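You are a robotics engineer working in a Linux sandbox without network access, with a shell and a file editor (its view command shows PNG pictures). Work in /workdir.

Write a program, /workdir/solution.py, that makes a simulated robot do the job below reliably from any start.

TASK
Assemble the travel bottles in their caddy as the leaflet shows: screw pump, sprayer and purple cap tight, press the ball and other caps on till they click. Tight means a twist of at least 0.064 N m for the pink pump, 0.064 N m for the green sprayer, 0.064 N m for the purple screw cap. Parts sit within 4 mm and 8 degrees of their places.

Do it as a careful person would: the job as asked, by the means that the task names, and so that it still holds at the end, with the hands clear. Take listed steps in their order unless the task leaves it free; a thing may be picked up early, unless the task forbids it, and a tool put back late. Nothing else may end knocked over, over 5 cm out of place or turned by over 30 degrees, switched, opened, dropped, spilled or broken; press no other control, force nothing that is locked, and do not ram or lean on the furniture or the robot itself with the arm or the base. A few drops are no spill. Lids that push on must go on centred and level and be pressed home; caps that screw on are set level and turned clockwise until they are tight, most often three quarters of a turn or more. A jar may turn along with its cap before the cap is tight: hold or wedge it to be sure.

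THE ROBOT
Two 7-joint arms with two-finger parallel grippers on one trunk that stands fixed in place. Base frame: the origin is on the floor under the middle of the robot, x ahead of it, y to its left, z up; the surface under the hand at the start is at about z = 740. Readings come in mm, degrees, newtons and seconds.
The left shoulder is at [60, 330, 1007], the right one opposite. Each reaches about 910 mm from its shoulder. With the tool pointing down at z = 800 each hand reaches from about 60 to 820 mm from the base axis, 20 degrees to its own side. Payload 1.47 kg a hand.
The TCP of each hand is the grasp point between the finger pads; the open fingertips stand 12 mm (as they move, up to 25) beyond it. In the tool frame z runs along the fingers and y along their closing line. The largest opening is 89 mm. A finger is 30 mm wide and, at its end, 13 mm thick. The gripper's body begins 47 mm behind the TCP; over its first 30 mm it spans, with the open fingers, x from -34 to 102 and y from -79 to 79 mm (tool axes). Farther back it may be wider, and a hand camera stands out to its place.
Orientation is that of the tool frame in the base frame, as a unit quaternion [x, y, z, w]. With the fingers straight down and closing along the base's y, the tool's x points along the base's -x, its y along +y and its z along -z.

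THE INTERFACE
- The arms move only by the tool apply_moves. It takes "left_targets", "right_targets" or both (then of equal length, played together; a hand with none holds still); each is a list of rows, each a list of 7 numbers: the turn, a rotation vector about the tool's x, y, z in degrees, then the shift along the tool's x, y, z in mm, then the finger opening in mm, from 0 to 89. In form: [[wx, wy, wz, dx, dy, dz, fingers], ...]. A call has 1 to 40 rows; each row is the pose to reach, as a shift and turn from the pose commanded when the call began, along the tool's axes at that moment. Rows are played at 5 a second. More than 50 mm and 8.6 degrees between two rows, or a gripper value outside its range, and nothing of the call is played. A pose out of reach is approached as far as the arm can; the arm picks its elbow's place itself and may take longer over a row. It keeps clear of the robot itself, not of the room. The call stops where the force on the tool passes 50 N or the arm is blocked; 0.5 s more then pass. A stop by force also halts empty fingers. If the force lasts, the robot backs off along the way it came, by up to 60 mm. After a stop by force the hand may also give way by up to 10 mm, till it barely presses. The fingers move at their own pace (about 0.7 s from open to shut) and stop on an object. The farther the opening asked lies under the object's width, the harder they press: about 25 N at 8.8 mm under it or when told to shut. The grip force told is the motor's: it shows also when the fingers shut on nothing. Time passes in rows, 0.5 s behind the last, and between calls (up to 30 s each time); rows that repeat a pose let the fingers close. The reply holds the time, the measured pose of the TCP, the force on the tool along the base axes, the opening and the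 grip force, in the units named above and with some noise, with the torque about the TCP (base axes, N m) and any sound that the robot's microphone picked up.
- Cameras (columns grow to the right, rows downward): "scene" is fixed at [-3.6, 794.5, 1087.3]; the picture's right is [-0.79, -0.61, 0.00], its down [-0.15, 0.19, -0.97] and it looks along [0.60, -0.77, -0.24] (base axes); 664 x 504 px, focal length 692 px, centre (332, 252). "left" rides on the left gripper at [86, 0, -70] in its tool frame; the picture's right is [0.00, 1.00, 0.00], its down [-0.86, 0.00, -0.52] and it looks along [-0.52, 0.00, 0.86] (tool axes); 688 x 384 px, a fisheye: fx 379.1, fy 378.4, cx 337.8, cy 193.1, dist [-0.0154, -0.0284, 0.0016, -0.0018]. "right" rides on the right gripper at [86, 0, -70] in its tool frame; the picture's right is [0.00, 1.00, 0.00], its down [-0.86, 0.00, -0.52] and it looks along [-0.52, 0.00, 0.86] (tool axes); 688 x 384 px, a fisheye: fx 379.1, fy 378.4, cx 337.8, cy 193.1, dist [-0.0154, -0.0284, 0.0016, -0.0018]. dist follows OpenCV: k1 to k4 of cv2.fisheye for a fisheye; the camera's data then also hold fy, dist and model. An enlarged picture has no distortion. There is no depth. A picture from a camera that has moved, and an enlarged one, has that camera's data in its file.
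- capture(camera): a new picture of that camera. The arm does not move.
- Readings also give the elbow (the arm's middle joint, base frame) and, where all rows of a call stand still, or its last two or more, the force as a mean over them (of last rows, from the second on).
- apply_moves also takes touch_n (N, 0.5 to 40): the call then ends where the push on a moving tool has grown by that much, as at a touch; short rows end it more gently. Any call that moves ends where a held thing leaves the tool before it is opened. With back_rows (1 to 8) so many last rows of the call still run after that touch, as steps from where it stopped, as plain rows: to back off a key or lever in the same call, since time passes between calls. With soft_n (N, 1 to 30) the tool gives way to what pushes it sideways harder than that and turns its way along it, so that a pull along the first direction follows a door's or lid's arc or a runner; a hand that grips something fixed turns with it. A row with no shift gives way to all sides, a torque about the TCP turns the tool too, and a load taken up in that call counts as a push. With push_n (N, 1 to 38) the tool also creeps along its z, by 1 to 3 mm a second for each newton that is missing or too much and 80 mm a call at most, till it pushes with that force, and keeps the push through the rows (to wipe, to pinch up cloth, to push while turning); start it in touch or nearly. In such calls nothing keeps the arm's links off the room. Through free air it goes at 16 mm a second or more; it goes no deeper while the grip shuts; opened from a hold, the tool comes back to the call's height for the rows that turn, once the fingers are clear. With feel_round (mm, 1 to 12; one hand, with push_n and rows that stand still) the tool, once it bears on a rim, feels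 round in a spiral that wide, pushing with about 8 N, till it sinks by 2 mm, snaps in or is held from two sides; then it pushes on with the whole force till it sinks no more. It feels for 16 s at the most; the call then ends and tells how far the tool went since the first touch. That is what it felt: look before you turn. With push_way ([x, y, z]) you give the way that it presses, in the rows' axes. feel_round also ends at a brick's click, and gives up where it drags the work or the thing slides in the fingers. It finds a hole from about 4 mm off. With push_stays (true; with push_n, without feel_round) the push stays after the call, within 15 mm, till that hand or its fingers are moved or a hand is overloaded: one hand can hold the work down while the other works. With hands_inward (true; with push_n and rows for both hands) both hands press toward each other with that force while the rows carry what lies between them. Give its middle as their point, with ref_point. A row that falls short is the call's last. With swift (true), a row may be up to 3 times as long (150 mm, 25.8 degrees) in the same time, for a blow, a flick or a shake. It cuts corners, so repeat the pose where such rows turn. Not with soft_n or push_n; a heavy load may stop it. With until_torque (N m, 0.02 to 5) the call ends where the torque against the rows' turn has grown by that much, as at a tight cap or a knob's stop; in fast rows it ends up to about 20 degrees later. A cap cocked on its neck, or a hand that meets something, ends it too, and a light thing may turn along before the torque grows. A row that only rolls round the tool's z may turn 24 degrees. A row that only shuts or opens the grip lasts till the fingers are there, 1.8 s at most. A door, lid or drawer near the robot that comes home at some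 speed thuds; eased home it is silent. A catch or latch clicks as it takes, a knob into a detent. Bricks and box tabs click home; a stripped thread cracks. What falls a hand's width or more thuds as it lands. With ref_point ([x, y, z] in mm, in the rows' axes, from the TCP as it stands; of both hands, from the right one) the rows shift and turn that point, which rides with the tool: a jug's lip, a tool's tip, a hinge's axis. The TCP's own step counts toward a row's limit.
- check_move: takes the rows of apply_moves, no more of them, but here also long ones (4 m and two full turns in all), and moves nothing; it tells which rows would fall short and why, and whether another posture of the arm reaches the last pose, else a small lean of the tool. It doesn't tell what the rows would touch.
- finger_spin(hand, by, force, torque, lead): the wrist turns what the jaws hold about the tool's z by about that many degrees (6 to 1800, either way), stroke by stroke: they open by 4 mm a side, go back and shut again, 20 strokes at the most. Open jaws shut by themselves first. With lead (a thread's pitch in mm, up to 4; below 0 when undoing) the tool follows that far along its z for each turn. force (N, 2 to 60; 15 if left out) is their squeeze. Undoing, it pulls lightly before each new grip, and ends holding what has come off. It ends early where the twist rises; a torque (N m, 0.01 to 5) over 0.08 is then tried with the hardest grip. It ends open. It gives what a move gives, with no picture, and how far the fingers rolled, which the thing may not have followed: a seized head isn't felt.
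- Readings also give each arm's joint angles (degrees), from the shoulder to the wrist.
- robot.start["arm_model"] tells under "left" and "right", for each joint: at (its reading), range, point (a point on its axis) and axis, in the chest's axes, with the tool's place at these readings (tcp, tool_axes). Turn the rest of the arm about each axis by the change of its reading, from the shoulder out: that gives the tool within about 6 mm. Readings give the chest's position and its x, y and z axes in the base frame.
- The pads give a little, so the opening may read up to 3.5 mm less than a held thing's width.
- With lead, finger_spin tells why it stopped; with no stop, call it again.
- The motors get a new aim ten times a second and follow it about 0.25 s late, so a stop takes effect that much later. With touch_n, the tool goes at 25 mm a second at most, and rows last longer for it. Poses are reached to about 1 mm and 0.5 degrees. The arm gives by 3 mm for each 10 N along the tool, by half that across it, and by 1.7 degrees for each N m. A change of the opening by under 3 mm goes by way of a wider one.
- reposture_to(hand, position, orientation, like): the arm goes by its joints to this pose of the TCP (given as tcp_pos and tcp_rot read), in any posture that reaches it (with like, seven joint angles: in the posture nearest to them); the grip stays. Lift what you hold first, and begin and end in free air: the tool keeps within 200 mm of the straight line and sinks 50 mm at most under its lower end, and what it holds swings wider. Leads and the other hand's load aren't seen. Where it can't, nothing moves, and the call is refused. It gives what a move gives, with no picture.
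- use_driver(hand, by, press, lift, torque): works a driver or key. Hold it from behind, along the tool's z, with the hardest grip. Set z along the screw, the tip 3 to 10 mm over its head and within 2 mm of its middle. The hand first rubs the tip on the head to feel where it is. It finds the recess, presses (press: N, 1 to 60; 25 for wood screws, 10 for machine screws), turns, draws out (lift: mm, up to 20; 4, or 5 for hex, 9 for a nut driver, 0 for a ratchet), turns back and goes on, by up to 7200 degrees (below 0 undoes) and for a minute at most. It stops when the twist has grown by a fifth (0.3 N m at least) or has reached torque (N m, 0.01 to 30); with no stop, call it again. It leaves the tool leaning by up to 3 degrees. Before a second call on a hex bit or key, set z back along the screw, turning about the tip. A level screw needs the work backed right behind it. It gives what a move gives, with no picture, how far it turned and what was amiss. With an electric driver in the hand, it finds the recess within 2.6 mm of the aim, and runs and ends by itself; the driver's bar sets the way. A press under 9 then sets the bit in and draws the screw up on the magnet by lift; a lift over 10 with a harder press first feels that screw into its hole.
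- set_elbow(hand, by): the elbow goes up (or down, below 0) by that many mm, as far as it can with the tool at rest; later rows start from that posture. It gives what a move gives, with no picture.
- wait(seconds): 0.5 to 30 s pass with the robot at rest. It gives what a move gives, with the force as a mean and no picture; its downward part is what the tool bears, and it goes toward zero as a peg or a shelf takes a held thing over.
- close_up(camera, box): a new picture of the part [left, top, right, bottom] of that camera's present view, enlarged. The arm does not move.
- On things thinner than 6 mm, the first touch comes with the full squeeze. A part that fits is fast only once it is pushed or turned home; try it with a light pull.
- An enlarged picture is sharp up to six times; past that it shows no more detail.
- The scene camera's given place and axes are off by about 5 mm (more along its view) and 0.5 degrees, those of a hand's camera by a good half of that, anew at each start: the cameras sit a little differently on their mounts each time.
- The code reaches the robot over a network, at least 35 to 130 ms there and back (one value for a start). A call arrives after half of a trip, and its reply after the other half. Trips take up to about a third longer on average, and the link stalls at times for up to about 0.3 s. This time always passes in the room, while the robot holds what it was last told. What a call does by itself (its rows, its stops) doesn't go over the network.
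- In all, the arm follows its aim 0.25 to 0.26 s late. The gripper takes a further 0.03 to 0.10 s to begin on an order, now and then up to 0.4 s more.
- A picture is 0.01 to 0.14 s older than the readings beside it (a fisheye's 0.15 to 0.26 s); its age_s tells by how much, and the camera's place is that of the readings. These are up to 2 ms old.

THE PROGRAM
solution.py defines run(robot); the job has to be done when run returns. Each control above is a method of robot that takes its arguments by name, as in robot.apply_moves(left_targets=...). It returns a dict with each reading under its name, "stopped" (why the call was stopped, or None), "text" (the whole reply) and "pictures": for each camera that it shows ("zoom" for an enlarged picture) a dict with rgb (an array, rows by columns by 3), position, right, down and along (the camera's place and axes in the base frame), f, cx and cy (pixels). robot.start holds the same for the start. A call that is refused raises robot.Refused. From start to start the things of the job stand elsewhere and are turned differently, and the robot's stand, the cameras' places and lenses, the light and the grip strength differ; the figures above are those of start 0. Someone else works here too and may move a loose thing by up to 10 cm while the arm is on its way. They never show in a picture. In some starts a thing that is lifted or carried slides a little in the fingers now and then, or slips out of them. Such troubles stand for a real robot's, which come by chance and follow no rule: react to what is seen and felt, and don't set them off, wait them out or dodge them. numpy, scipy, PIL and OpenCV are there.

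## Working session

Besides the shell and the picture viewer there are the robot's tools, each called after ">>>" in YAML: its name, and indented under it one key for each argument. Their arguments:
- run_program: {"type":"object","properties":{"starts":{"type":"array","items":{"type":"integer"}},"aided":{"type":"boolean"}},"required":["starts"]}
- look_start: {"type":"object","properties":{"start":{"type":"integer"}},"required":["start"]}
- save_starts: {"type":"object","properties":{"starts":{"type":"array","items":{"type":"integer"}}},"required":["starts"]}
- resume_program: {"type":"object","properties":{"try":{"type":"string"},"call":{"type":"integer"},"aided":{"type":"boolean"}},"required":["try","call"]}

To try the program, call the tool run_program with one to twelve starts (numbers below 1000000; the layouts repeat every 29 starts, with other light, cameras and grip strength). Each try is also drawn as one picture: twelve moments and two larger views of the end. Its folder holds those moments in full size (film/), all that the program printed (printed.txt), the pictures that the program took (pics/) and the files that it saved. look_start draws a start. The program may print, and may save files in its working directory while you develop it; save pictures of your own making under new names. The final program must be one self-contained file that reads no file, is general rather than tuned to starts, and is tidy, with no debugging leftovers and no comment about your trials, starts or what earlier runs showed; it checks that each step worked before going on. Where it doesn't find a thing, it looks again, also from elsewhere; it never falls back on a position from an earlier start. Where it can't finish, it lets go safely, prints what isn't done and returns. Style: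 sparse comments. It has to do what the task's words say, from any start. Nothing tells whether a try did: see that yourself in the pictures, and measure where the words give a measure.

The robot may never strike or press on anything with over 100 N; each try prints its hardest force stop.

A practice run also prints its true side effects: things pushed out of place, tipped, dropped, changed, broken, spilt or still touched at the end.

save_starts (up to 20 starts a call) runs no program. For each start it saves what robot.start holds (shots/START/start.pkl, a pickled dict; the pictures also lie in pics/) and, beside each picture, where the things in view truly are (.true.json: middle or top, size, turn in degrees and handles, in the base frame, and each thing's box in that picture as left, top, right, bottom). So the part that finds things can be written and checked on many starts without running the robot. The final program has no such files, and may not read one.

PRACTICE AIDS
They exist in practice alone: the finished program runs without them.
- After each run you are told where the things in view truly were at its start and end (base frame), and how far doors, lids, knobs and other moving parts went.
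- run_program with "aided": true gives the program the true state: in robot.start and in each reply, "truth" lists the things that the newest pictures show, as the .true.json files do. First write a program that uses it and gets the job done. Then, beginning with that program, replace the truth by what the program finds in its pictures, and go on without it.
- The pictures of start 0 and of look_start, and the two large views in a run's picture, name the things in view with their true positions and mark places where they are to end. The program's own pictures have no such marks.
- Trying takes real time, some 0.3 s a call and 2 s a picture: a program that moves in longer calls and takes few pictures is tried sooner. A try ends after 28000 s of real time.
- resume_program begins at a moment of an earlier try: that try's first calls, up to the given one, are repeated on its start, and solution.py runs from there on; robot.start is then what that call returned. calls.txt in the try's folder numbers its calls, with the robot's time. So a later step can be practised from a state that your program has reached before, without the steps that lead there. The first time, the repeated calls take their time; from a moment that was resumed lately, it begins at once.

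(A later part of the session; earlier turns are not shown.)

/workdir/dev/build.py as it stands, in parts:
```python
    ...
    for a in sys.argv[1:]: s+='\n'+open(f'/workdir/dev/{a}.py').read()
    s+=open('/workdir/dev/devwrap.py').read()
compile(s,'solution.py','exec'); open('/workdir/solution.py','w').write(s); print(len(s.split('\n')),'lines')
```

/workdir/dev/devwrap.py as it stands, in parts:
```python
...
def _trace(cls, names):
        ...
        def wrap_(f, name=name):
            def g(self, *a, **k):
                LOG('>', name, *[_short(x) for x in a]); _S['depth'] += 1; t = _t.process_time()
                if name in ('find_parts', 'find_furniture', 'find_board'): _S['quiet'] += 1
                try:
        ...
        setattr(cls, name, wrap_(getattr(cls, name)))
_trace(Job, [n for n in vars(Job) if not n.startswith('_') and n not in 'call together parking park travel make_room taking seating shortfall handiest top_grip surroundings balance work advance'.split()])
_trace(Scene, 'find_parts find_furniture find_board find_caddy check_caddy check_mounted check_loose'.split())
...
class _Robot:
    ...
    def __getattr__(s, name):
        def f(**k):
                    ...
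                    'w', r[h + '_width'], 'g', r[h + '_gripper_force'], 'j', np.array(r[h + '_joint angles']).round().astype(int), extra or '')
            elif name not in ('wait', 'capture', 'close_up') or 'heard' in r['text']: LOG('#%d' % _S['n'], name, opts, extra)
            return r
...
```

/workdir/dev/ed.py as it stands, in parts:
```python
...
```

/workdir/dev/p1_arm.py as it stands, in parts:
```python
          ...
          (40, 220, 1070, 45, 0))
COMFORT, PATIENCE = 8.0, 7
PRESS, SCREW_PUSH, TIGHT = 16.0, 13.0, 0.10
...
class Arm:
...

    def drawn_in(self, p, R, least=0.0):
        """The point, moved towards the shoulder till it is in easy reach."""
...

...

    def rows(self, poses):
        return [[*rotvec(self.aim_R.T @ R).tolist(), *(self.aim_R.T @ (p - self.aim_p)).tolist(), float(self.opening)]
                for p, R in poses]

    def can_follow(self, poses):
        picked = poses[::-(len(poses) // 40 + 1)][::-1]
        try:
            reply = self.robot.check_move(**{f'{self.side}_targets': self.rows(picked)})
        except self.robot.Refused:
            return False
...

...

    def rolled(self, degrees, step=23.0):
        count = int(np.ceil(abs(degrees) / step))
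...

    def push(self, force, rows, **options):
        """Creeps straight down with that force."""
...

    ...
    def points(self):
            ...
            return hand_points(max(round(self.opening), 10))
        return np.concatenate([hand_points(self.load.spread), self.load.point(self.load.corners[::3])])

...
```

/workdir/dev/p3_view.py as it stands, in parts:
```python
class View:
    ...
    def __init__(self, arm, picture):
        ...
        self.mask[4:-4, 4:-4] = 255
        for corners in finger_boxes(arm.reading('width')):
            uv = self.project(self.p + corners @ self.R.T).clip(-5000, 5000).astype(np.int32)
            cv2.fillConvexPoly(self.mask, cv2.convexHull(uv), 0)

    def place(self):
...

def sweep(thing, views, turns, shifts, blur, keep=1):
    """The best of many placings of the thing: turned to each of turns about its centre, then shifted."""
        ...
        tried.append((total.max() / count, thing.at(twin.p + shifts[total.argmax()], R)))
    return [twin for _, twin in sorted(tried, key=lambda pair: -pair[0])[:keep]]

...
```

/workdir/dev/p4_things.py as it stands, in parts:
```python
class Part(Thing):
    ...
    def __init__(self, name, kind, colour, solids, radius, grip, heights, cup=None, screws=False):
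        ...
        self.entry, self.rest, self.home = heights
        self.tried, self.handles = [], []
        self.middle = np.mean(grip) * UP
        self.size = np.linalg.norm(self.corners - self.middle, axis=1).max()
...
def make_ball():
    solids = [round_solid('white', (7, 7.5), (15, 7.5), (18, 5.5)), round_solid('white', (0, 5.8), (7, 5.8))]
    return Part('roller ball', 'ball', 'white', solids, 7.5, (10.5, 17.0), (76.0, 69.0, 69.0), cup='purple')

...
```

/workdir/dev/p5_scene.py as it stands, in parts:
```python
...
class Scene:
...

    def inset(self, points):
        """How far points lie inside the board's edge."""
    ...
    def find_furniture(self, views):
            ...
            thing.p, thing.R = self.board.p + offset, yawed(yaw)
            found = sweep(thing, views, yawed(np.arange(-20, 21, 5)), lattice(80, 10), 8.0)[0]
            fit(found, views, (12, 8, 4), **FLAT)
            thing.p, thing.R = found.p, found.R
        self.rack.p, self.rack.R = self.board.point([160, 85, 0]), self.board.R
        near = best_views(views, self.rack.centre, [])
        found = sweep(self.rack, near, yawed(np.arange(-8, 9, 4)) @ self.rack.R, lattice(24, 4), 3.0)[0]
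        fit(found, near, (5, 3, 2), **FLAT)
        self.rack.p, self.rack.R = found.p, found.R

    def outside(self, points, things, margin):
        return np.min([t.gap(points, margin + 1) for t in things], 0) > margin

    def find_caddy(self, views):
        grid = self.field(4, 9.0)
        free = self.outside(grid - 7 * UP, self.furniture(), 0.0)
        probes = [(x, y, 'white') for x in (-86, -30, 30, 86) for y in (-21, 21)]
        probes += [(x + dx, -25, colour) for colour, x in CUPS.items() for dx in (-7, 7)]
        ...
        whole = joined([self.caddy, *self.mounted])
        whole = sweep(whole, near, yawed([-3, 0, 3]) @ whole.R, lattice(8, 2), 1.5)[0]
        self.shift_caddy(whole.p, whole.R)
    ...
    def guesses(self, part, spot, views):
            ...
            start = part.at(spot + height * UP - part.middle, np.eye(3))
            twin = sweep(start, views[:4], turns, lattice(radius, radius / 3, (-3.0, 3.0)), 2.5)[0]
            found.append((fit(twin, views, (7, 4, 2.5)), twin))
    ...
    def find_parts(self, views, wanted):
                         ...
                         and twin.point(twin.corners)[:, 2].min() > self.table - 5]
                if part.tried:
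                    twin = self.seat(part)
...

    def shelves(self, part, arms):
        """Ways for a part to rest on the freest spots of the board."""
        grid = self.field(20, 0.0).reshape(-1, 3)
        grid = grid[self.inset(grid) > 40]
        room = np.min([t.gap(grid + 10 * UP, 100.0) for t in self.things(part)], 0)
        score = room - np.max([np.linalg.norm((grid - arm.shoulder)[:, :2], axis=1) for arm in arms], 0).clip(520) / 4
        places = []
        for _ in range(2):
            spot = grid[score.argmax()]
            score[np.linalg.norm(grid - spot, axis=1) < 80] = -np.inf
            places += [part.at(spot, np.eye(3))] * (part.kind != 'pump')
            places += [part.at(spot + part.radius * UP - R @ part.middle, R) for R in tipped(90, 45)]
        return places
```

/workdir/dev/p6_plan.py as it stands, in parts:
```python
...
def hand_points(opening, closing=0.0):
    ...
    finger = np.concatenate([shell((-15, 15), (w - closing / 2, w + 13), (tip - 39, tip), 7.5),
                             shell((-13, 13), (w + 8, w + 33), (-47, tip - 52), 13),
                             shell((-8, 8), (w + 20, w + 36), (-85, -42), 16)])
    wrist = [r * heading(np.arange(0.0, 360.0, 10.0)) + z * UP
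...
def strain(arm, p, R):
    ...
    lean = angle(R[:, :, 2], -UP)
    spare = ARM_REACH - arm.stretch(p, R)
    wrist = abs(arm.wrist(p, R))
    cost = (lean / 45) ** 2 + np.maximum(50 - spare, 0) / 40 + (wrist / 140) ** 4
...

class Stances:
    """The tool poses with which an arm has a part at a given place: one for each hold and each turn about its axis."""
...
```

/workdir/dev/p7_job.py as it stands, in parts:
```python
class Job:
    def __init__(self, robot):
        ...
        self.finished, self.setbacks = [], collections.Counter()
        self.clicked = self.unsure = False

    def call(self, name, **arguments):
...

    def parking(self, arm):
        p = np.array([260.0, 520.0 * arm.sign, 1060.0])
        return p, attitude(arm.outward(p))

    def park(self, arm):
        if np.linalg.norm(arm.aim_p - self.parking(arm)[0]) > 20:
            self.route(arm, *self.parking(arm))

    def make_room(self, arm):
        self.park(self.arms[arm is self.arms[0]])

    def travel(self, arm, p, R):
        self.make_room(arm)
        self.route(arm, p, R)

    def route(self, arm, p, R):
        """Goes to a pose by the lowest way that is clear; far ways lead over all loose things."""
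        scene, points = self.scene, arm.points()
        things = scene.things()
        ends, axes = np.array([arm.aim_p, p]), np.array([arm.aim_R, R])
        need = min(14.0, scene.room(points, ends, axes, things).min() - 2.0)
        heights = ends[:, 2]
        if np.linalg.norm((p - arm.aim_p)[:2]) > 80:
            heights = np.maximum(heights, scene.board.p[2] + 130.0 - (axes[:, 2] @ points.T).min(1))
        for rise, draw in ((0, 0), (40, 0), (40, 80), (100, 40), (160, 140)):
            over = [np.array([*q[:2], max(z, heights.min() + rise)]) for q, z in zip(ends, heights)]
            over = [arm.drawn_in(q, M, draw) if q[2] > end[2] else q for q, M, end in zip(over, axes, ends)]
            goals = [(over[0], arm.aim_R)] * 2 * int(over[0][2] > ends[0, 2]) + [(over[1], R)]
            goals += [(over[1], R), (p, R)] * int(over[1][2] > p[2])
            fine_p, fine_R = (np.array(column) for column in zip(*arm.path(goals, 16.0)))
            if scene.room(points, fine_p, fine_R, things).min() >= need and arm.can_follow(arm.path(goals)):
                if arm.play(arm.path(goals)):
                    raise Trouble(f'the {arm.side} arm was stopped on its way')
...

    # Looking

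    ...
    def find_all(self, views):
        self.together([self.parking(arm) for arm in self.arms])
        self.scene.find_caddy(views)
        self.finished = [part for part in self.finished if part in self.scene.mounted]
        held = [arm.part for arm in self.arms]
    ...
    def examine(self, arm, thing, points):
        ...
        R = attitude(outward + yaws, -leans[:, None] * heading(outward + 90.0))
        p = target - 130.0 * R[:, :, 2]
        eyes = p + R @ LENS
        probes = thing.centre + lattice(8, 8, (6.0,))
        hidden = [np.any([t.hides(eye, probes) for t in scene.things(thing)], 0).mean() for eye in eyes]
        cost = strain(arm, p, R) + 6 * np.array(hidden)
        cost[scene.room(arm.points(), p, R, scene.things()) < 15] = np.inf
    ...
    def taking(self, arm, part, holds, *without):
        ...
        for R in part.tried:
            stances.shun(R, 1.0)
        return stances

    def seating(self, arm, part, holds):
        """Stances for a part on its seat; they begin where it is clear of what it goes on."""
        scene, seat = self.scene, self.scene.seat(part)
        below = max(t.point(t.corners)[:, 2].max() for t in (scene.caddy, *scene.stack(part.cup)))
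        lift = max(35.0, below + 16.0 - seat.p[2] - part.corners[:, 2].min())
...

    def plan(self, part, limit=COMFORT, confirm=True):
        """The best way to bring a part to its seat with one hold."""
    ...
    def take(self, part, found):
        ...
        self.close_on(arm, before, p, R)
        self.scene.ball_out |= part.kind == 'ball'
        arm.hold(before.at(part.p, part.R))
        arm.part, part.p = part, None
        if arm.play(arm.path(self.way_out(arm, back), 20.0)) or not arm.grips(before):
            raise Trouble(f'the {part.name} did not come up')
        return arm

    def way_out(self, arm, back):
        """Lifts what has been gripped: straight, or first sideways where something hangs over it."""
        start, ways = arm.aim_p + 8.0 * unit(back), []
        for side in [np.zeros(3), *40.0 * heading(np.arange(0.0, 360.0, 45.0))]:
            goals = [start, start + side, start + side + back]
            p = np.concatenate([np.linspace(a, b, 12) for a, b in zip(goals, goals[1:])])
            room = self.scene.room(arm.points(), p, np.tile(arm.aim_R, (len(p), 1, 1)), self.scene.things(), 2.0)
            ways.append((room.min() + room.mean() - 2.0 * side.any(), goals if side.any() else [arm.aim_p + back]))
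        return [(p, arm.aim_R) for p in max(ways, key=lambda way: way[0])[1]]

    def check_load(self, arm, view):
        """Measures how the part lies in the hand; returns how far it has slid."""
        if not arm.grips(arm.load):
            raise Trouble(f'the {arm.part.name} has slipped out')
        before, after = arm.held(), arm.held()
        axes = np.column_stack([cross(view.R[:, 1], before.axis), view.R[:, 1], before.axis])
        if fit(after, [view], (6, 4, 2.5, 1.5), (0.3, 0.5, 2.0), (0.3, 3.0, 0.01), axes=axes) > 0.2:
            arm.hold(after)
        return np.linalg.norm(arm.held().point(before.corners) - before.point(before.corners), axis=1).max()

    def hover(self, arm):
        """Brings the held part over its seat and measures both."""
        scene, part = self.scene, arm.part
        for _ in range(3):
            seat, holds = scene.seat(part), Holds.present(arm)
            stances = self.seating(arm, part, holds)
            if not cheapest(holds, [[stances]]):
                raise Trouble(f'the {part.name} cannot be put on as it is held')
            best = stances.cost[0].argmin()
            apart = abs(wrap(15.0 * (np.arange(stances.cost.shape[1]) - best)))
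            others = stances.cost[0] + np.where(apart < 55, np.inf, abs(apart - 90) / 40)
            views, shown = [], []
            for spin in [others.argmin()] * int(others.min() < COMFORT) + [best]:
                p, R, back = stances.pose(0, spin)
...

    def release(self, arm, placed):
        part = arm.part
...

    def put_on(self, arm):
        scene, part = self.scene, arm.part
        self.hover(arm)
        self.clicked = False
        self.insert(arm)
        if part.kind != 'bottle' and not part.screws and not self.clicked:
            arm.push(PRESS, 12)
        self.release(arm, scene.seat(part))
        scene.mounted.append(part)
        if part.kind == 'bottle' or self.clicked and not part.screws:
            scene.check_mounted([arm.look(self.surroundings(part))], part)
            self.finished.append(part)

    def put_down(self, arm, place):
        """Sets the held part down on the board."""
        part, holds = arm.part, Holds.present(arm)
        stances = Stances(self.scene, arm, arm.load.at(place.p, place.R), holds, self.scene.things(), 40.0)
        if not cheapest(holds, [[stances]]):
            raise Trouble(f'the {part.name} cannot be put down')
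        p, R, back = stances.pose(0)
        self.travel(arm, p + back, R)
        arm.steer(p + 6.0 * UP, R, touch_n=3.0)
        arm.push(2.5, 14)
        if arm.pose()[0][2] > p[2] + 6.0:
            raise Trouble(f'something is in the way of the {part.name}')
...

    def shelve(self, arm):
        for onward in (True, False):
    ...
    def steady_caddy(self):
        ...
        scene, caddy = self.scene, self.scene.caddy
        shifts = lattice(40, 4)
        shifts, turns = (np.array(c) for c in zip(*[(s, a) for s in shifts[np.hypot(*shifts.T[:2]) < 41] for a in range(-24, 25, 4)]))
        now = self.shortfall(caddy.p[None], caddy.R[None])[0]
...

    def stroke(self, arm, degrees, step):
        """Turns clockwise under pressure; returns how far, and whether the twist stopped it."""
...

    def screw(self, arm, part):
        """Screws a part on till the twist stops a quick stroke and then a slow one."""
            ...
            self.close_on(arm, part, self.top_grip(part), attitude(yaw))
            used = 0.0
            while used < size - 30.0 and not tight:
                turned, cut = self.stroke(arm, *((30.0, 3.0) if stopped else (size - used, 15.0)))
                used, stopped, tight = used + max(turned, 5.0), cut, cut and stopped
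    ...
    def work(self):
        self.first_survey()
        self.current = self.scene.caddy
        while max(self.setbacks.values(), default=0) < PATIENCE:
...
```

```bash
cd /workdir/dev; mkdir -p bak/v20; cp p*.py bak/v20/; cat > e.py <<'E'
from ed import *
# ---- arm
block(P1,"    def rows(self, poses):","    def can_follow",'''    def rows(self, poses):
        rows, last = [], np.zeros(3)
        for p, R in poses:
            short = rotvec(self.aim_R.T @ R)
            last = min((short, short - 360.0 * unit(short)), key=lambda r: np.linalg.norm(r - last))
            rows.append([*last.tolist(), *(self.aim_R.T @ (p - self.aim_p)).tolist(), float(self.opening)])
        return rows

''')
sub(P1,"    def drawn_in(",'''    def cramped(self):
        return max(map(abs, self.reading('joint angles')[:5:2])) > 145.0 or self.reading('elbow')[2] < 1100.0

    def unwind(self):
        """Rises, and goes by the joints to a posture that leaves them room on all sides."""
        if self.aim_p[2] < 980.0:
            self.go(self.drawn_in(np.array([*self.aim_p[:2], 990.0]), self.aim_R))
        p = np.array([430.0, 130.0 * self.sign, 1040.0])
        R = attitude(self.outward(p))
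        reply = self.job.call('reposture_to', hand=self.side, position=p.tolist(), like=EASY_JOINTS,
                              orientation=Rotation.from_matrix(R).as_quat().tolist())
        self.arrived((p, R), reply)

    def drawn_in(''')
sub(P1,"COMFORT, PATIENCE","EASY_JOINTS = [-60.0, 25.0, 90.0, 110.0, -20.0, 75.0, 20.0]\nCOMFORT, PATIENCE")
block(P1,"    def rolled(","    def push(",'''    def rolled(self, degrees, step, axle):
        """Poses that turn the tool about an upright axle, back onto which they also bring it."""
        count, p = int(np.ceil(degrees / step)), self.aim_p + (axle - self.pose()[0]) * [1, 1, 0]
        return [(p, self.aim_R @ turn(degrees * k / count * UP)) for k in range(1, count + 1)]

''')
sub(P1,"self.load.point(self.load.corners[::3])","self.load.point(self.load.skin)")
# ---- view
sub(P3,'''        for corners in finger_boxes(arm.reading('width')):
            uv = self.project(self.p + corners @ self.R.T).clip(-5000, 5000).astype(np.int32)
            cv2.fillConvexPoly(self.mask, cv2.convexHull(uv), 0)
''','''        self.cover(finger_boxes(arm.reading('width')))

    def cover(self, pieces):
        """Leaves out what lies behind convex pieces, given by their corners in the tool frame."""
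        for corners in pieces:
            uv = self.project(self.p + corners @ self.R.T).clip(-5000, 5000).astype(np.int32)
            cv2.fillConvexPoly(self.mask, cv2.convexHull(uv), 0)
''')
# ---- things
sub(P4,"        self.tried, self.handles = [], []\n","""        self.tried, self.shelved, self.handles, self.handled = [], [], [], False
        rings = [solid.corners.reshape(-1, 24, 3)[:, ::3] for solid in self.body]
        self.skin = np.concatenate([np.linspace(a, b, int((b - a)[0, 2] / 8) + 2)
                                    for solid in rings for a, b in zip(solid, solid[1:])]).reshape(-1, 3)
""")
sub(P4,"7.5, (10.5, 17.0)","7.5, (8.7, 14.3)")
# ---- scene
block(P5,"        self.rack.p, self.rack.R = self.board.point([160","    def outside",'''        self.rack.p, self.rack.R = self.board.point([160, 85, 0]), self.board.R

    def find_rack(self, views):
        near, tried = best_views(views, self.rack.centre, []), []
        for span, step, slant in ((24, 4, 8), (104, 8, 32)):
            found = sweep(self.rack, near, yawed(np.arange(-slant, slant + 1, step)) @ self.rack.R, lattice(span, step), 3.0)
            tried.append((fit(found, near, (5, 3, 2), **FLAT), found))
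            if tried[0][0] > 0.35:
                break
        found = max(tried, key=lambda pair: pair[0])[1]
        self.rack.p, self.rack.R = found.p, found.R

''')
sub(P5,"lattice(80, 10), 8.0)[0]","lattice(80, 10), 8.0)")
sub(P5,"lattice(8, 2), 1.5)[0]","lattice(8, 2), 1.5)")
sub(P5,"(-3.0, 3.0)), 2.5)[0]","(-3.0, 3.0)), 2.5)")
sub(P3,"def sweep(thing, views, turns, shifts, blur, keep=1):","def sweep(thing, views, turns, shifts, blur):")
sub(P3,"    return [twin for _, twin in sorted(tried, key=lambda pair: -pair[0])[:keep]]","    return max(tried, key=lambda pair: pair[0])[1]")
sub(P5,"if part.tried:","if part.handled:")
block(P5,"    def shelves(",None,'''    def shelves(self, part, arms):
        """Ways for a part to come down on the freest spots of the board."""
        grid = self.field(20, 0.0).reshape(-1, 3)
        grid = grid[self.inset(grid) > 40]
        room = np.min([t.gap(grid + 10 * UP, 100.0) for t in self.things(part)], 0)
        score = room - np.max([np.linalg.norm((grid - arm.shoulder)[:, :2], axis=1) for arm in arms], 0).clip(520) / 4
        for spot in part.shelved:
            score[np.linalg.norm(grid - spot, axis=1) < 60] -= 40
        places = []
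        for _ in range(3):
            spot = grid[score.argmax()]
            score[np.linalg.norm(grid - spot, axis=1) < 70] = -np.inf
            places += [part.at(spot, np.eye(3))] * (part.kind != 'pump')
            places += [part.at(spot + (part.radius + 4.0) * UP - R @ part.middle, R) for R in tipped(90, 45)]
        return places
''')
# ---- plan
sub(P6,"(w + 8, w + 33)","(w + 8, w + 36)")
sub(P6,"(w + 20, w + 36)","(w + 20, w + 37)")
block(P6,"    spare = ARM_REACH - arm.stretch(p, R)\n    wrist","class Stances",'''    stretch, wrist = arm.stretch(p, R), abs(arm.wrist(p, R))
    spare = np.minimum(np.minimum(ARM_REACH - stretch, stretch - 200.0), p[:, 0] - 250.0 * R[:, 0, 2] - 160.0)
    cost = (lean / 45) ** 2 + np.maximum(50 - spare, 0) / 40 + (wrist / 140) ** 4
    return np.where((lean > 60) | (spare < 5) | (wrist > 160), np.inf, cost)


''')
# ---- job
sub(P7,"        self.clicked = self.unsure = False\n","        self.current = self.scene.caddy\n        self.clicked = self.unsure = False\n")
block(P7,"    def parking(self","        scene, points = self.scene, arm.points()",'''    def parking(self, arm):
        p = np.array([300.0, 600.0 * arm.sign, 1060.0])
        return p, attitude(arm.outward(p))

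    def park(self, arm):
        if np.linalg.norm(arm.aim_p - self.parking(arm)[0]) > 20:
            self.route(arm, *self.parking(arm))

    def make_room(self, arm):
        self.park(self.arms[arm is self.arms[0]])
        if arm.cramped():
            arm.unwind()

    def travel(self, arm, p, R):
        self.make_room(arm)
        self.route(arm, p, R)

    def route(self, arm, p, R):
        path = self.clear_path(arm, p, R)
        if not path:
            arm.unwind()
            path = self.clear_path(arm, p, R)
        if not path:
            raise Trouble(f'the {arm.side} arm finds no clear way')
        if arm.play(path):
            raise Trouble(f'the {arm.side} arm was stopped on its way')

    def clear_path(self, arm, p, R):
        """The lowest way to a pose that is clear; far ways lead over all loose things."""
''')
block(P7,"                if arm.play(arm.path(goals)):","    # Looking",'''                return arm.path(goals)
        return None

''')
sub(P7,"        self.scene.find_caddy(views)\n","        self.scene.find_rack(views)\n        self.scene.find_caddy(views)\n")
sub(P7,"        p = target - 130.0 * R[:, :, 2]\n","        p = target - R @ ([30.0, 55.0 * arm.sign, 150.0] if arm.load else [0.0, 0.0, 130.0])\n")
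sub(P7,'''        probes = thing.centre + lattice(8, 8, (6.0,))
        hidden = [np.any([t.hides(eye, probes) for t in scene.things(thing)], 0).mean() for eye in eyes]
''','''        probes = thing.centre + lattice(8, 8, (6.0,))
        hidden = [np.any([t.hides(eye, probes) for t in scene.things(thing)], 0).mean() for eye in eyes]
''')
sub(P7,"            stances.shun(R, 1.0)","            stances.shun(R, 2.0)")
block(P7,"        self.scene.ball_out |= ","    def release(",'''        self.scene.ball_out |= part.kind == 'ball'
        place = part.at(part.p, part.R)
        arm.hold(before.at(part.p, part.R))
        arm.part, part.p, part.handled = part, None, True
        arm.go(arm.aim_p + 6.0 * unit(back))
        if arm.play(self.way_out(arm, back), touch_n=2.5) and arm.grips(before):
            arm.steer(p, touch_n=3.0)
            self.release(arm, place)
            raise Trouble(f'the {part.name} is caught')
        if not arm.grips(before):
            raise Trouble(f'the {part.name} has slipped out')
        part.tried.clear()
        return arm

    def way_out(self, arm, back):
        """Lifts what has been gripped: straight, or first sideways where something hangs over it."""
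        ways = []
        for side in [np.zeros(3), *40.0 * heading(np.arange(0.0, 360.0, 45.0))]:
            goals = arm.aim_p + [np.zeros(3), side, side + back]
            p = np.concatenate([np.linspace(a, b, 24) for a, b in zip(goals, goals[1:])])
            room = self.scene.room(arm.points(), p, np.tile(arm.aim_R, (len(p), 1, 1)), self.scene.things(), 4.0)
            ways.append((3.0 * min(room.min(), 1.5) + room[24:].mean() - 2.0 * side.any(), goals[2 - side.any():]))
        return arm.path([(p, arm.aim_R) for p in max(ways, key=lambda way: way[0])[1]], 20.0)

    def check_load(self, arm):
        """Measures how the part lies in the hand; returns how far it has slid."""
        before, kept = arm.held(), arm.held()
        views = [arm.look(before.point(before.corners))]
        if not arm.grips(arm.load):
            raise Trouble(f'the {arm.part.name} has slipped out')
        across = views[0].R[:, 1]
        axes = np.column_stack([cross(across, before.axis), across, before.axis])
        score = fit(kept, views, (3, 2, 1.5), (0.3, 0.3, 0.2), (0.2, 0.5, 0.01), axes=axes)
        shifts = np.array([(x, 0, z) for x in (-4, 0, 4) for z in np.arange(-14, 15, 2)]) @ axes.T
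        slid = sweep(before, views, turn(np.arange(-48, 49, 6)[:, None] * across) @ before.R, shifts, 1.5)
        axes = np.column_stack([cross(across, slid.axis), across, slid.axis])
        if fit(slid, views, (3, 2, 1.5), (0.3, 0.3, 1.0), (0.2, 3.0, 0.01), axes=axes) > 1.15 * score + 0.05:
            arm.hold(slid)
        elif score > 0.12:
            arm.hold(kept)
        return np.linalg.norm(arm.held().point(before.corners) - before.point(before.corners), axis=1).max()

    def bring(self, arm, place, lift):
        """Brings the held part over a place; returns the tool pose that sets it down there."""
        for _ in range(3):
            holds = Holds.present(arm)
            stances = Stances(self.scene, arm, arm.load.at(place.p, place.R), holds, self.scene.things(), lift)
            if not cheapest(holds, [[stances]]):
                raise Trouble(f'the {place.name} cannot be put in place as it is held')
            p, R, back = stances.pose(0)
            self.travel(arm, p + back, R)
            if self.check_load(arm) < 5.0:
                R = turn(swing(arm.held().axis, place.axis)) @ arm.pose()[1]
                return place.p - R @ arm.load.p, R
        raise Trouble(f'the {place.name} keeps sliding')

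    def insert(self, arm, seated, R):
        """Lowers the held part onto its seat; where it lands on the rim, it tries again close by."""
        part = arm.part
        entry = seated + (part.entry - part.rest + 3.5) * UP
        over = np.array([*seated[:2], arm.pose()[0][2]])
        arm.steer(over, R)
        arm.trim(over, 1.0)
        if arm.steer(entry, touch_n=3.0):
            raise Trouble(f'the {part.name} met something on its way down')
        for offset in [np.zeros(3), *1.8 * heading(np.arange(0.0, 720.0, 144.0)), *3.5 * heading(np.arange(0.0, 1080.0, 108.0))]:
            arm.trim(entry + offset, 0.5)
            arm.push(4.0, 12 + part.entry - part.rest)
            height = arm.pose()[0][2] - seated[2]
            if not arm.grips(part) or height < part.home - part.rest - 5.0:
                break
            if height < 3.0 + 2.0 * (part.kind == 'bottle'):
                return
            arm.go(arm.aim_p + (entry[2] - arm.pose()[0][2]) * UP)
        raise Trouble(f'the {part.name} did not go in')

''')
block(P7,"    def put_on(","        if part.kind != 'bottle' and not part.screws",'''    def put_on(self, arm):
        scene, part = self.scene, arm.part
        mouth = scene.foot(part.cup) + lattice(22, 22, (part.entry - 24.0, part.entry))
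        views = self.examine(arm, (scene.stack(part.cup) or [scene.caddy])[-1], mouth)
        for view in views:
            view.cover([arm.load.point(solid.corners) for solid in part.body])
        scene.check_caddy(views, part.cup)
        seated, R = self.bring(arm, scene.seat(part), scene.headroom(part))
        self.clicked = False
        self.insert(arm, seated, R)
''')
block(P7,"    def put_down(","    def shelve(",'''    def put_down(self, arm, place):
        """Sets the held part down on the board."""
        arm.part.shelved.append(place.centre)
        p, R = self.bring(arm, place, 40.0)
        arm.steer(p + 4.0 * UP, R, touch_n=3.0)
        arm.push(2.5, 14)
        if arm.pose()[0][2] > p[2] + 20.0:
            raise Trouble(f'something is in the way of the {place.name}')
        self.release(arm, arm.held())

''')
block(P7,"    def seating(","    def plan(",'''    def seating(self, arm, part, holds):
        return Stances(self.scene, arm, self.scene.seat(part), holds, self.scene.things(part), self.scene.headroom(part))

''')
sub(P5,"    def inset(",'''    def headroom(self, part):
        """How far over its seat a part is clear of what it goes on."""
        below = max(t.point(t.corners)[:, 2].max() for t in (self.caddy, *self.stack(part.cup)))
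        return max(35.0, below + 16.0 - self.seat(part).p[2] - part.corners[:, 2].min())

    def inset(''')
block(P7,"    def stroke(","    def screw(",'''    def stroke(self, arm, axle, degrees, step):
        """Turns clockwise under pressure; returns how far, and whether the twist stopped it."""
        arm.push(SCREW_PUSH, 5)
        before = arm.pose()[1]
        cut = arm.play(arm.rolled(degrees, step, axle), push_n=SCREW_PUSH, until_torque=TIGHT)
        turned = (bearing(before[:, 0]) - bearing(arm.pose()[1][:, 0]) + 20.0) % 360.0 - 20.0
        return turned, bool(cut) and 'torque' in cut

''')
sub(P7,"            used = 0.0\n","            axle, used = arm.pose()[0], 0.0\n")
sub(P7,"self.stroke(arm, *((30.0","self.stroke(arm, axle, *((30.0")
sub(P7,"        self.current = self.scene.caddy\n        while","        while")
sub(P7,"shifts = lattice(40, 4)","shifts = lattice(36, 4)")
sub(P7,"np.hypot(*shifts.T[:2]) < 41]","np.hypot(*shifts.T[:2]) < 37]")
sub('devwrap.py',"'call together parking park travel","'call clear_path together parking park travel")
sub('devwrap.py',"            elif name not in ('wait'","""            elif name == 'reposture_to': LOG('#%d' % _S['n'], 'REPOSTURE', k['hand'], 't%.0f' % r['time'], np.array(r[k['hand'] + '_tcp_pos']), np.array(r[k['hand'] + '_joint angles']).round().astype(int), r[k['hand'] + '_elbow'], extra)
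            elif name not in ('wait'""")
sub('devwrap.py',"('find_parts', 'find_furniture', 'find_board')","('find_parts', 'find_furniture', 'find_board', 'find_rack_')",0)
E
python3 e.py && python3 build.py && grep -n "hidden_by\|sweep(" p*.py | cut -c1-140; cat pa.sh; cat plan_all.py; grep -l "not where it was" ../runs/*/printed.txt
```

```text
1846 lines
p3_view.py:200:def sweep(thing, views, turns, shifts, blur):
p5_scene.py:106:            found = sweep(thing, views, yawed(np.arange(-20, 21, 5)), lattice(80, 10), 8.0)
p5_scene.py:114:            found = sweep(self.rack, near, yawed(np.arange(-slant, slant + 1, step)) @ self.rack.R, lattice(span, step), 3.0
p5_scene.py:137:        whole = sweep(whole, near, yawed([-3, 0, 3]) @ whole.R, lattice(8, 2), 1.5)
p5_scene.py:149:    def check_caddy(self, views, cup=None, hidden_by=()):
p5_scene.py:151:        carried = [part for part in self.mounted if part not in hidden_by]
p5_scene.py:153:        if fit(whole, views, others=[*hidden_by, *self.things(self.caddy, *self.mounted)], **FLAT) < 0.25:
p5_scene.py:159:            if fit(stack, views, (2.5, 1.5, 1), (2, 2, 0.01), 0.01, [*hidden_by, *self.things(*parts)]) < 0.25:
p5_scene.py:257:            twin = sweep(start, views[:4], turns, lattice(radius, radius / 3, (-3.0, 3.0)), 2.5)
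p7_job.py:246:        slid = sweep(before, views, turn(np.arange(-48, 49, 6)[:, None] * across) @ before.R, shifts, 1.5)
export OMP_NUM_THREADS=1 OPENBLAS_NUM_THREADS=1
echo "$@" | tr ' ' '\n' | timeout 560 xargs -P 2 -n 1 python3 plan_all.py 2>&1 | sed -e 's/ | turn225 sp[0-9]*//g' -e 's/ c[01]\.[0-9] 0\/0//g' -e 's/ | short 0//' | sort -n
exec(open('/workdir/dev/ex.py').read())
import os
class Rob:
    Refused=KeyError
    def __init__(s,k): s.start=pickle.load(open(f'/workdir/shots/{k}/start.pkl','rb'))
    def check_move(s,**k): return {'text':''}
def setup(k):
    job=Job(Rob(k)); sc=job.scene; T=truth(k); V=[a.first_view for a in job.arms]
    for a in job.arms: a.cast=colour_cast(V)
    def put(t,name,z,dyaw=0,off=(0,0,0)):
        q=T[name]; t.R=turn([0,0,q['yaw']+dyaw]); t.p=np.array([*q['centre'][:2],z])-t.R@off
    put(sc.board,'blue felt board',748); put(sc.rack,'wooden pump rack',748); put(sc.caddy,'white bottle caddy',748)
    if 'travel bottle leaflet' in T: put(sc.leaflet,'travel bottle leaflet',740,90,(96,0,0))
    else: sc.leaflet.p=sc.board.p+[235,20,-8]
    sc.basket.p=sc.board.p+[90,475,-8]; sc.shirt.p=sc.board.p+[40,-495,-8]
    if 'lilac t-shirt' in T: sc.basket.p=np.array([*T['lilac t-shirt']['centre'][:2],740])-[22,8,0]
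    if 'folded lilac t-shirt' in T: sc.shirt.p=np.array([*T['folded lilac t-shirt']['centre'][:2],740])
    for part in sc.parts:
        t=T[TN.get(part.name,part.name)]; m=(part.corners.min(0)+part.corners.max(0))/2; best=None
        if part.kind=='ball': part.p=sc.rack.point(HOLDER); continue
        for s in((1,-1) if t['tilt']>5 else (1,)):
            a=np.cos(np.radians(t['tilt']))*UP+np.sin(np.radians(t['tilt']))*heading(np.array(t['yaw']+90.*s)); R=upright(a)
            q=part.at(np.array(t['centre'])-R@m,R); sc_=fit(q.at(q.p,q.R),V,(5,3),4,2)
            if best is None or sc_>best[0]: best=sc_,q
        part.p,part.R=best[1].p,best[1].R
    ds=[d for d in sorted(glob.glob('/workdir/runs/0*_start*')) if int(d.split('start')[1])%29==k and d.split('/')[-1][:3] in('016','019','020','021') and os.path.exists(d+'/meta.pkl')]
    if ds:
        m=pickle.load(open(ds[-1]+'/meta.pkl','rb'))['things']
        for t in [sc.board,*sc.things()]:
            if t.name in m: t.p,t.R=m[t.name]
    job.make_room=lambda arm:None
    return job
def desc(found):
    c,h,ch=found
    return '%s c%.1f '%(ch[0].arm.side[0],c)+'/'.join('%.0f'%angle(s.pose(h)[1][:,2],-UP) for s in ch)
def sim(k):
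    job=setup(k); sc=job.scene; out=[]; t0=time.process_time()
    job.study=lambda *a:None
    def take(part,found):
        arm=found[2][0].arm; arm.part=part; out.append(f'{part.name}:{desc(found)}'+('' if found[2][0].part.radius==part.radius else ' r%.1f'%found[2][0].part.radius)); part.p=None; return arm
    def put_on(arm):
        p=arm.part; s=sc.seat(p); p.p,p.R=s.p-(p.rest-p.home)*UP,s.R; sc.mounted.append(p); job.finished.append(p); arm.part=None
        if p.screws:
            a=job.handiest(p.p); out.append('turn%d sp%d'%(job.free_turn(a,p,job.top_grip(p),35)[1],ARM_REACH-a.stretch(job.top_grip(p)+45*UP,DOWN_TOOL)))
    def put_down(arm,place): p=arm.part; p.p,p.R=place.p,place.R; arm.part=None; out.append('DOWN')
    def drag(places):
        c=sc.caddy; out.append('DRAG %.0f mm %.0f deg short %.0f->%.0f'%(np.linalg.norm(places[-1].p-c.p),angle(c.R[:,0],places[-1].R[:,0]),job.shortfall(c.p[None],c.R[None])[0],job.shortfall(places[-1].p[None],places[-1].R[None])[0])); sc.shift_caddy(places[-1].p,places[-1].R); return True
    job.take,job.put_on,job.put_down,job.drag=take,put_on,put_down,drag
    job.steady_caddy(); out.append('short %.0f'%job.shortfall(sc.caddy.p[None],sc.caddy.R[None])[0])
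    try:
        for step in sc.steps:
            for _ in range(8):
                todo=[p for p in step if p not in job.finished]
                if todo: job.fetch(todo)
    except Trouble as e: out.append('!!! '+str(e))
    print(k,'cpu%.0f'%(time.process_time()-t0),' | '.join(out).replace(' bottle','B').replace('roller ','').replace('screw ','').replace('purple','pu').replace('green','gr').replace('pink','pk'),flush=True)
if __name__=='__main__':
    for k in sys.argv[1:]: sim(int(k))
```

```bash
cd /workdir/dev; python3 - <<'E'
from ed import *
sub(P7,"self.examine(arm, (scene.stack(part.cup) or [scene.caddy])[-1], mouth)","self.examine(arm, scene.seat(part), mouth)")
sub(P5,"def check_caddy(self, views, cup=None, hidden_by=()):","def check_caddy(self, views, cup=None, doubtful=()):")
sub(P5,"hidden_by","doubtful",0)
sub('plan_all.py',"('016','019','020','021')","('016','019')")
E
python3 build.py; sh pa.sh $(seq 0 28) | sed -e 's/ | \(pk\|gr\|pu\)B:[lr]//g' -e 's/ | \(pk\|gr\|pu\) cap:[lr]//g' | cut -c1-330
```

```text
1846 lines
0 cpu99 DRAG 16 mm 0 deg short 16->0 c0.5 12/10 | DOWN c2.8 35/55 | pk pump:r c5.3 59/35 | gr sprayer:r c1.1 10/10 | DOWN | gr sprayer:l c4.2 55/35 | ball:l c4.1 0/0
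1 cpu55 short 0 | pk pump:l c5.2 45/45 | gr sprayer:r c5.2 45/45 | ball:l c4.1 0/0
2 cpu61 DRAG 14 mm 0 deg short 11->0 c0.8 20/20 | pk pump:r c3.6 8/10 r6.2 | DOWN | gr sprayer:l c6.9 60/45 | pk pump:r c4.5 35/55 | ball:l c4.1 0/0
3 cpu131 DRAG 12 mm 0 deg short 12->0 c1.6 20/20 | DOWN c2.8 35/55 | pk pump:l c0.6 6/10 | DOWN | pk pump:l c4.0 55/35 | gr sprayer:l c1.6 9/20 | DOWN | gr sprayer:l c4.0 55/35 | ball:l c4.1 0/0
4 cpu50 short 0 | pk pump:l c5.2 55/35 | gr sprayer:r c4.9 55/35 | ball:l c4.1 0/0
5 cpu106 short 0 | pk pump:r c3.6 15/0 r1.6 | DOWN | pk pump:r c4.0 55/35 | gr sprayer:l c2.6 8/0 | DOWN | gr sprayer:r c4.0 55/35 | ball:r c4.1 0/0 c4.7 37/55
6 cpu120 DRAG 34 mm 0 deg short 11->0 c1.6 13/35 c1.4 21/20 | DOWN c2.7 35/55 | pk pump:r c0.9 11/20 | DOWN | pk pump:l c4.5 45/45 | gr sprayer:l c0.5 6/10 | DOWN | gr sprayer:l c4.0 55/35 | ball:r c4.6 0/0 c2.0 0/0
7 cpu83 short 0 | pk pump:l c1.2 11/20 | DOWN | pk pump:r c4.1 55/35 | gr sprayer:r c1.5 8/20 | DOWN | gr sprayer:r c4.0 55/35 | ball:r c4.1 0/0 c5.5 37/55
8 cpu29 short 0 | pk pump:r c7.0 35/55 | gr sprayer:l c0.7 4/20 | DOWN | gr sprayer:r c4.2 55/35 | ball:r c4.1 0/0
9 cpu40 DRAG 24 mm 0 deg short 22->0 | gr sprayer:l c4.4 55/35 | pk pump:l c0.8 27/10 | DOWN | pk pump:l c4.0 55/35 | ball:l c4.1 0/0
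10 cpu45 DRAG 28 mm 0 deg short 25->0 c0.8 20/20 | pk pump:l c2.4 9/20 | DOWN | pk pump:l c4.6 35/55 | gr sprayer:r | DOWN | gr sprayer:r c4.5 55/35 | ball:l c4.1 0/0 c5.1 35/55
11 cpu32 short 0 c0.8 20/20 | gr sprayer:l c5.6 45/45 | pk pump:l c3.1 8/0 | DOWN | pk pump:l c4.1 55/35 | ball:l c4.1 0/0
12 cpu45 DRAG 16 mm 0 deg short 16->0 | pk pump:r c0.6 9/10 | DOWN | pk pump:l c4.0 55/35 | gr sprayer:r c2.4 15/20 | DOWN | gr sprayer:l c4.3 55/35 | ball:l c4.1 0/0 c2.1 16/0
13 cpu42 short 0 | pk pump:r c7.6 49/45 | gr sprayer:l c0.6 6/10 | DOWN | gr sprayer:r c4.2 55/35 | ball:l c4.1 0/0
```

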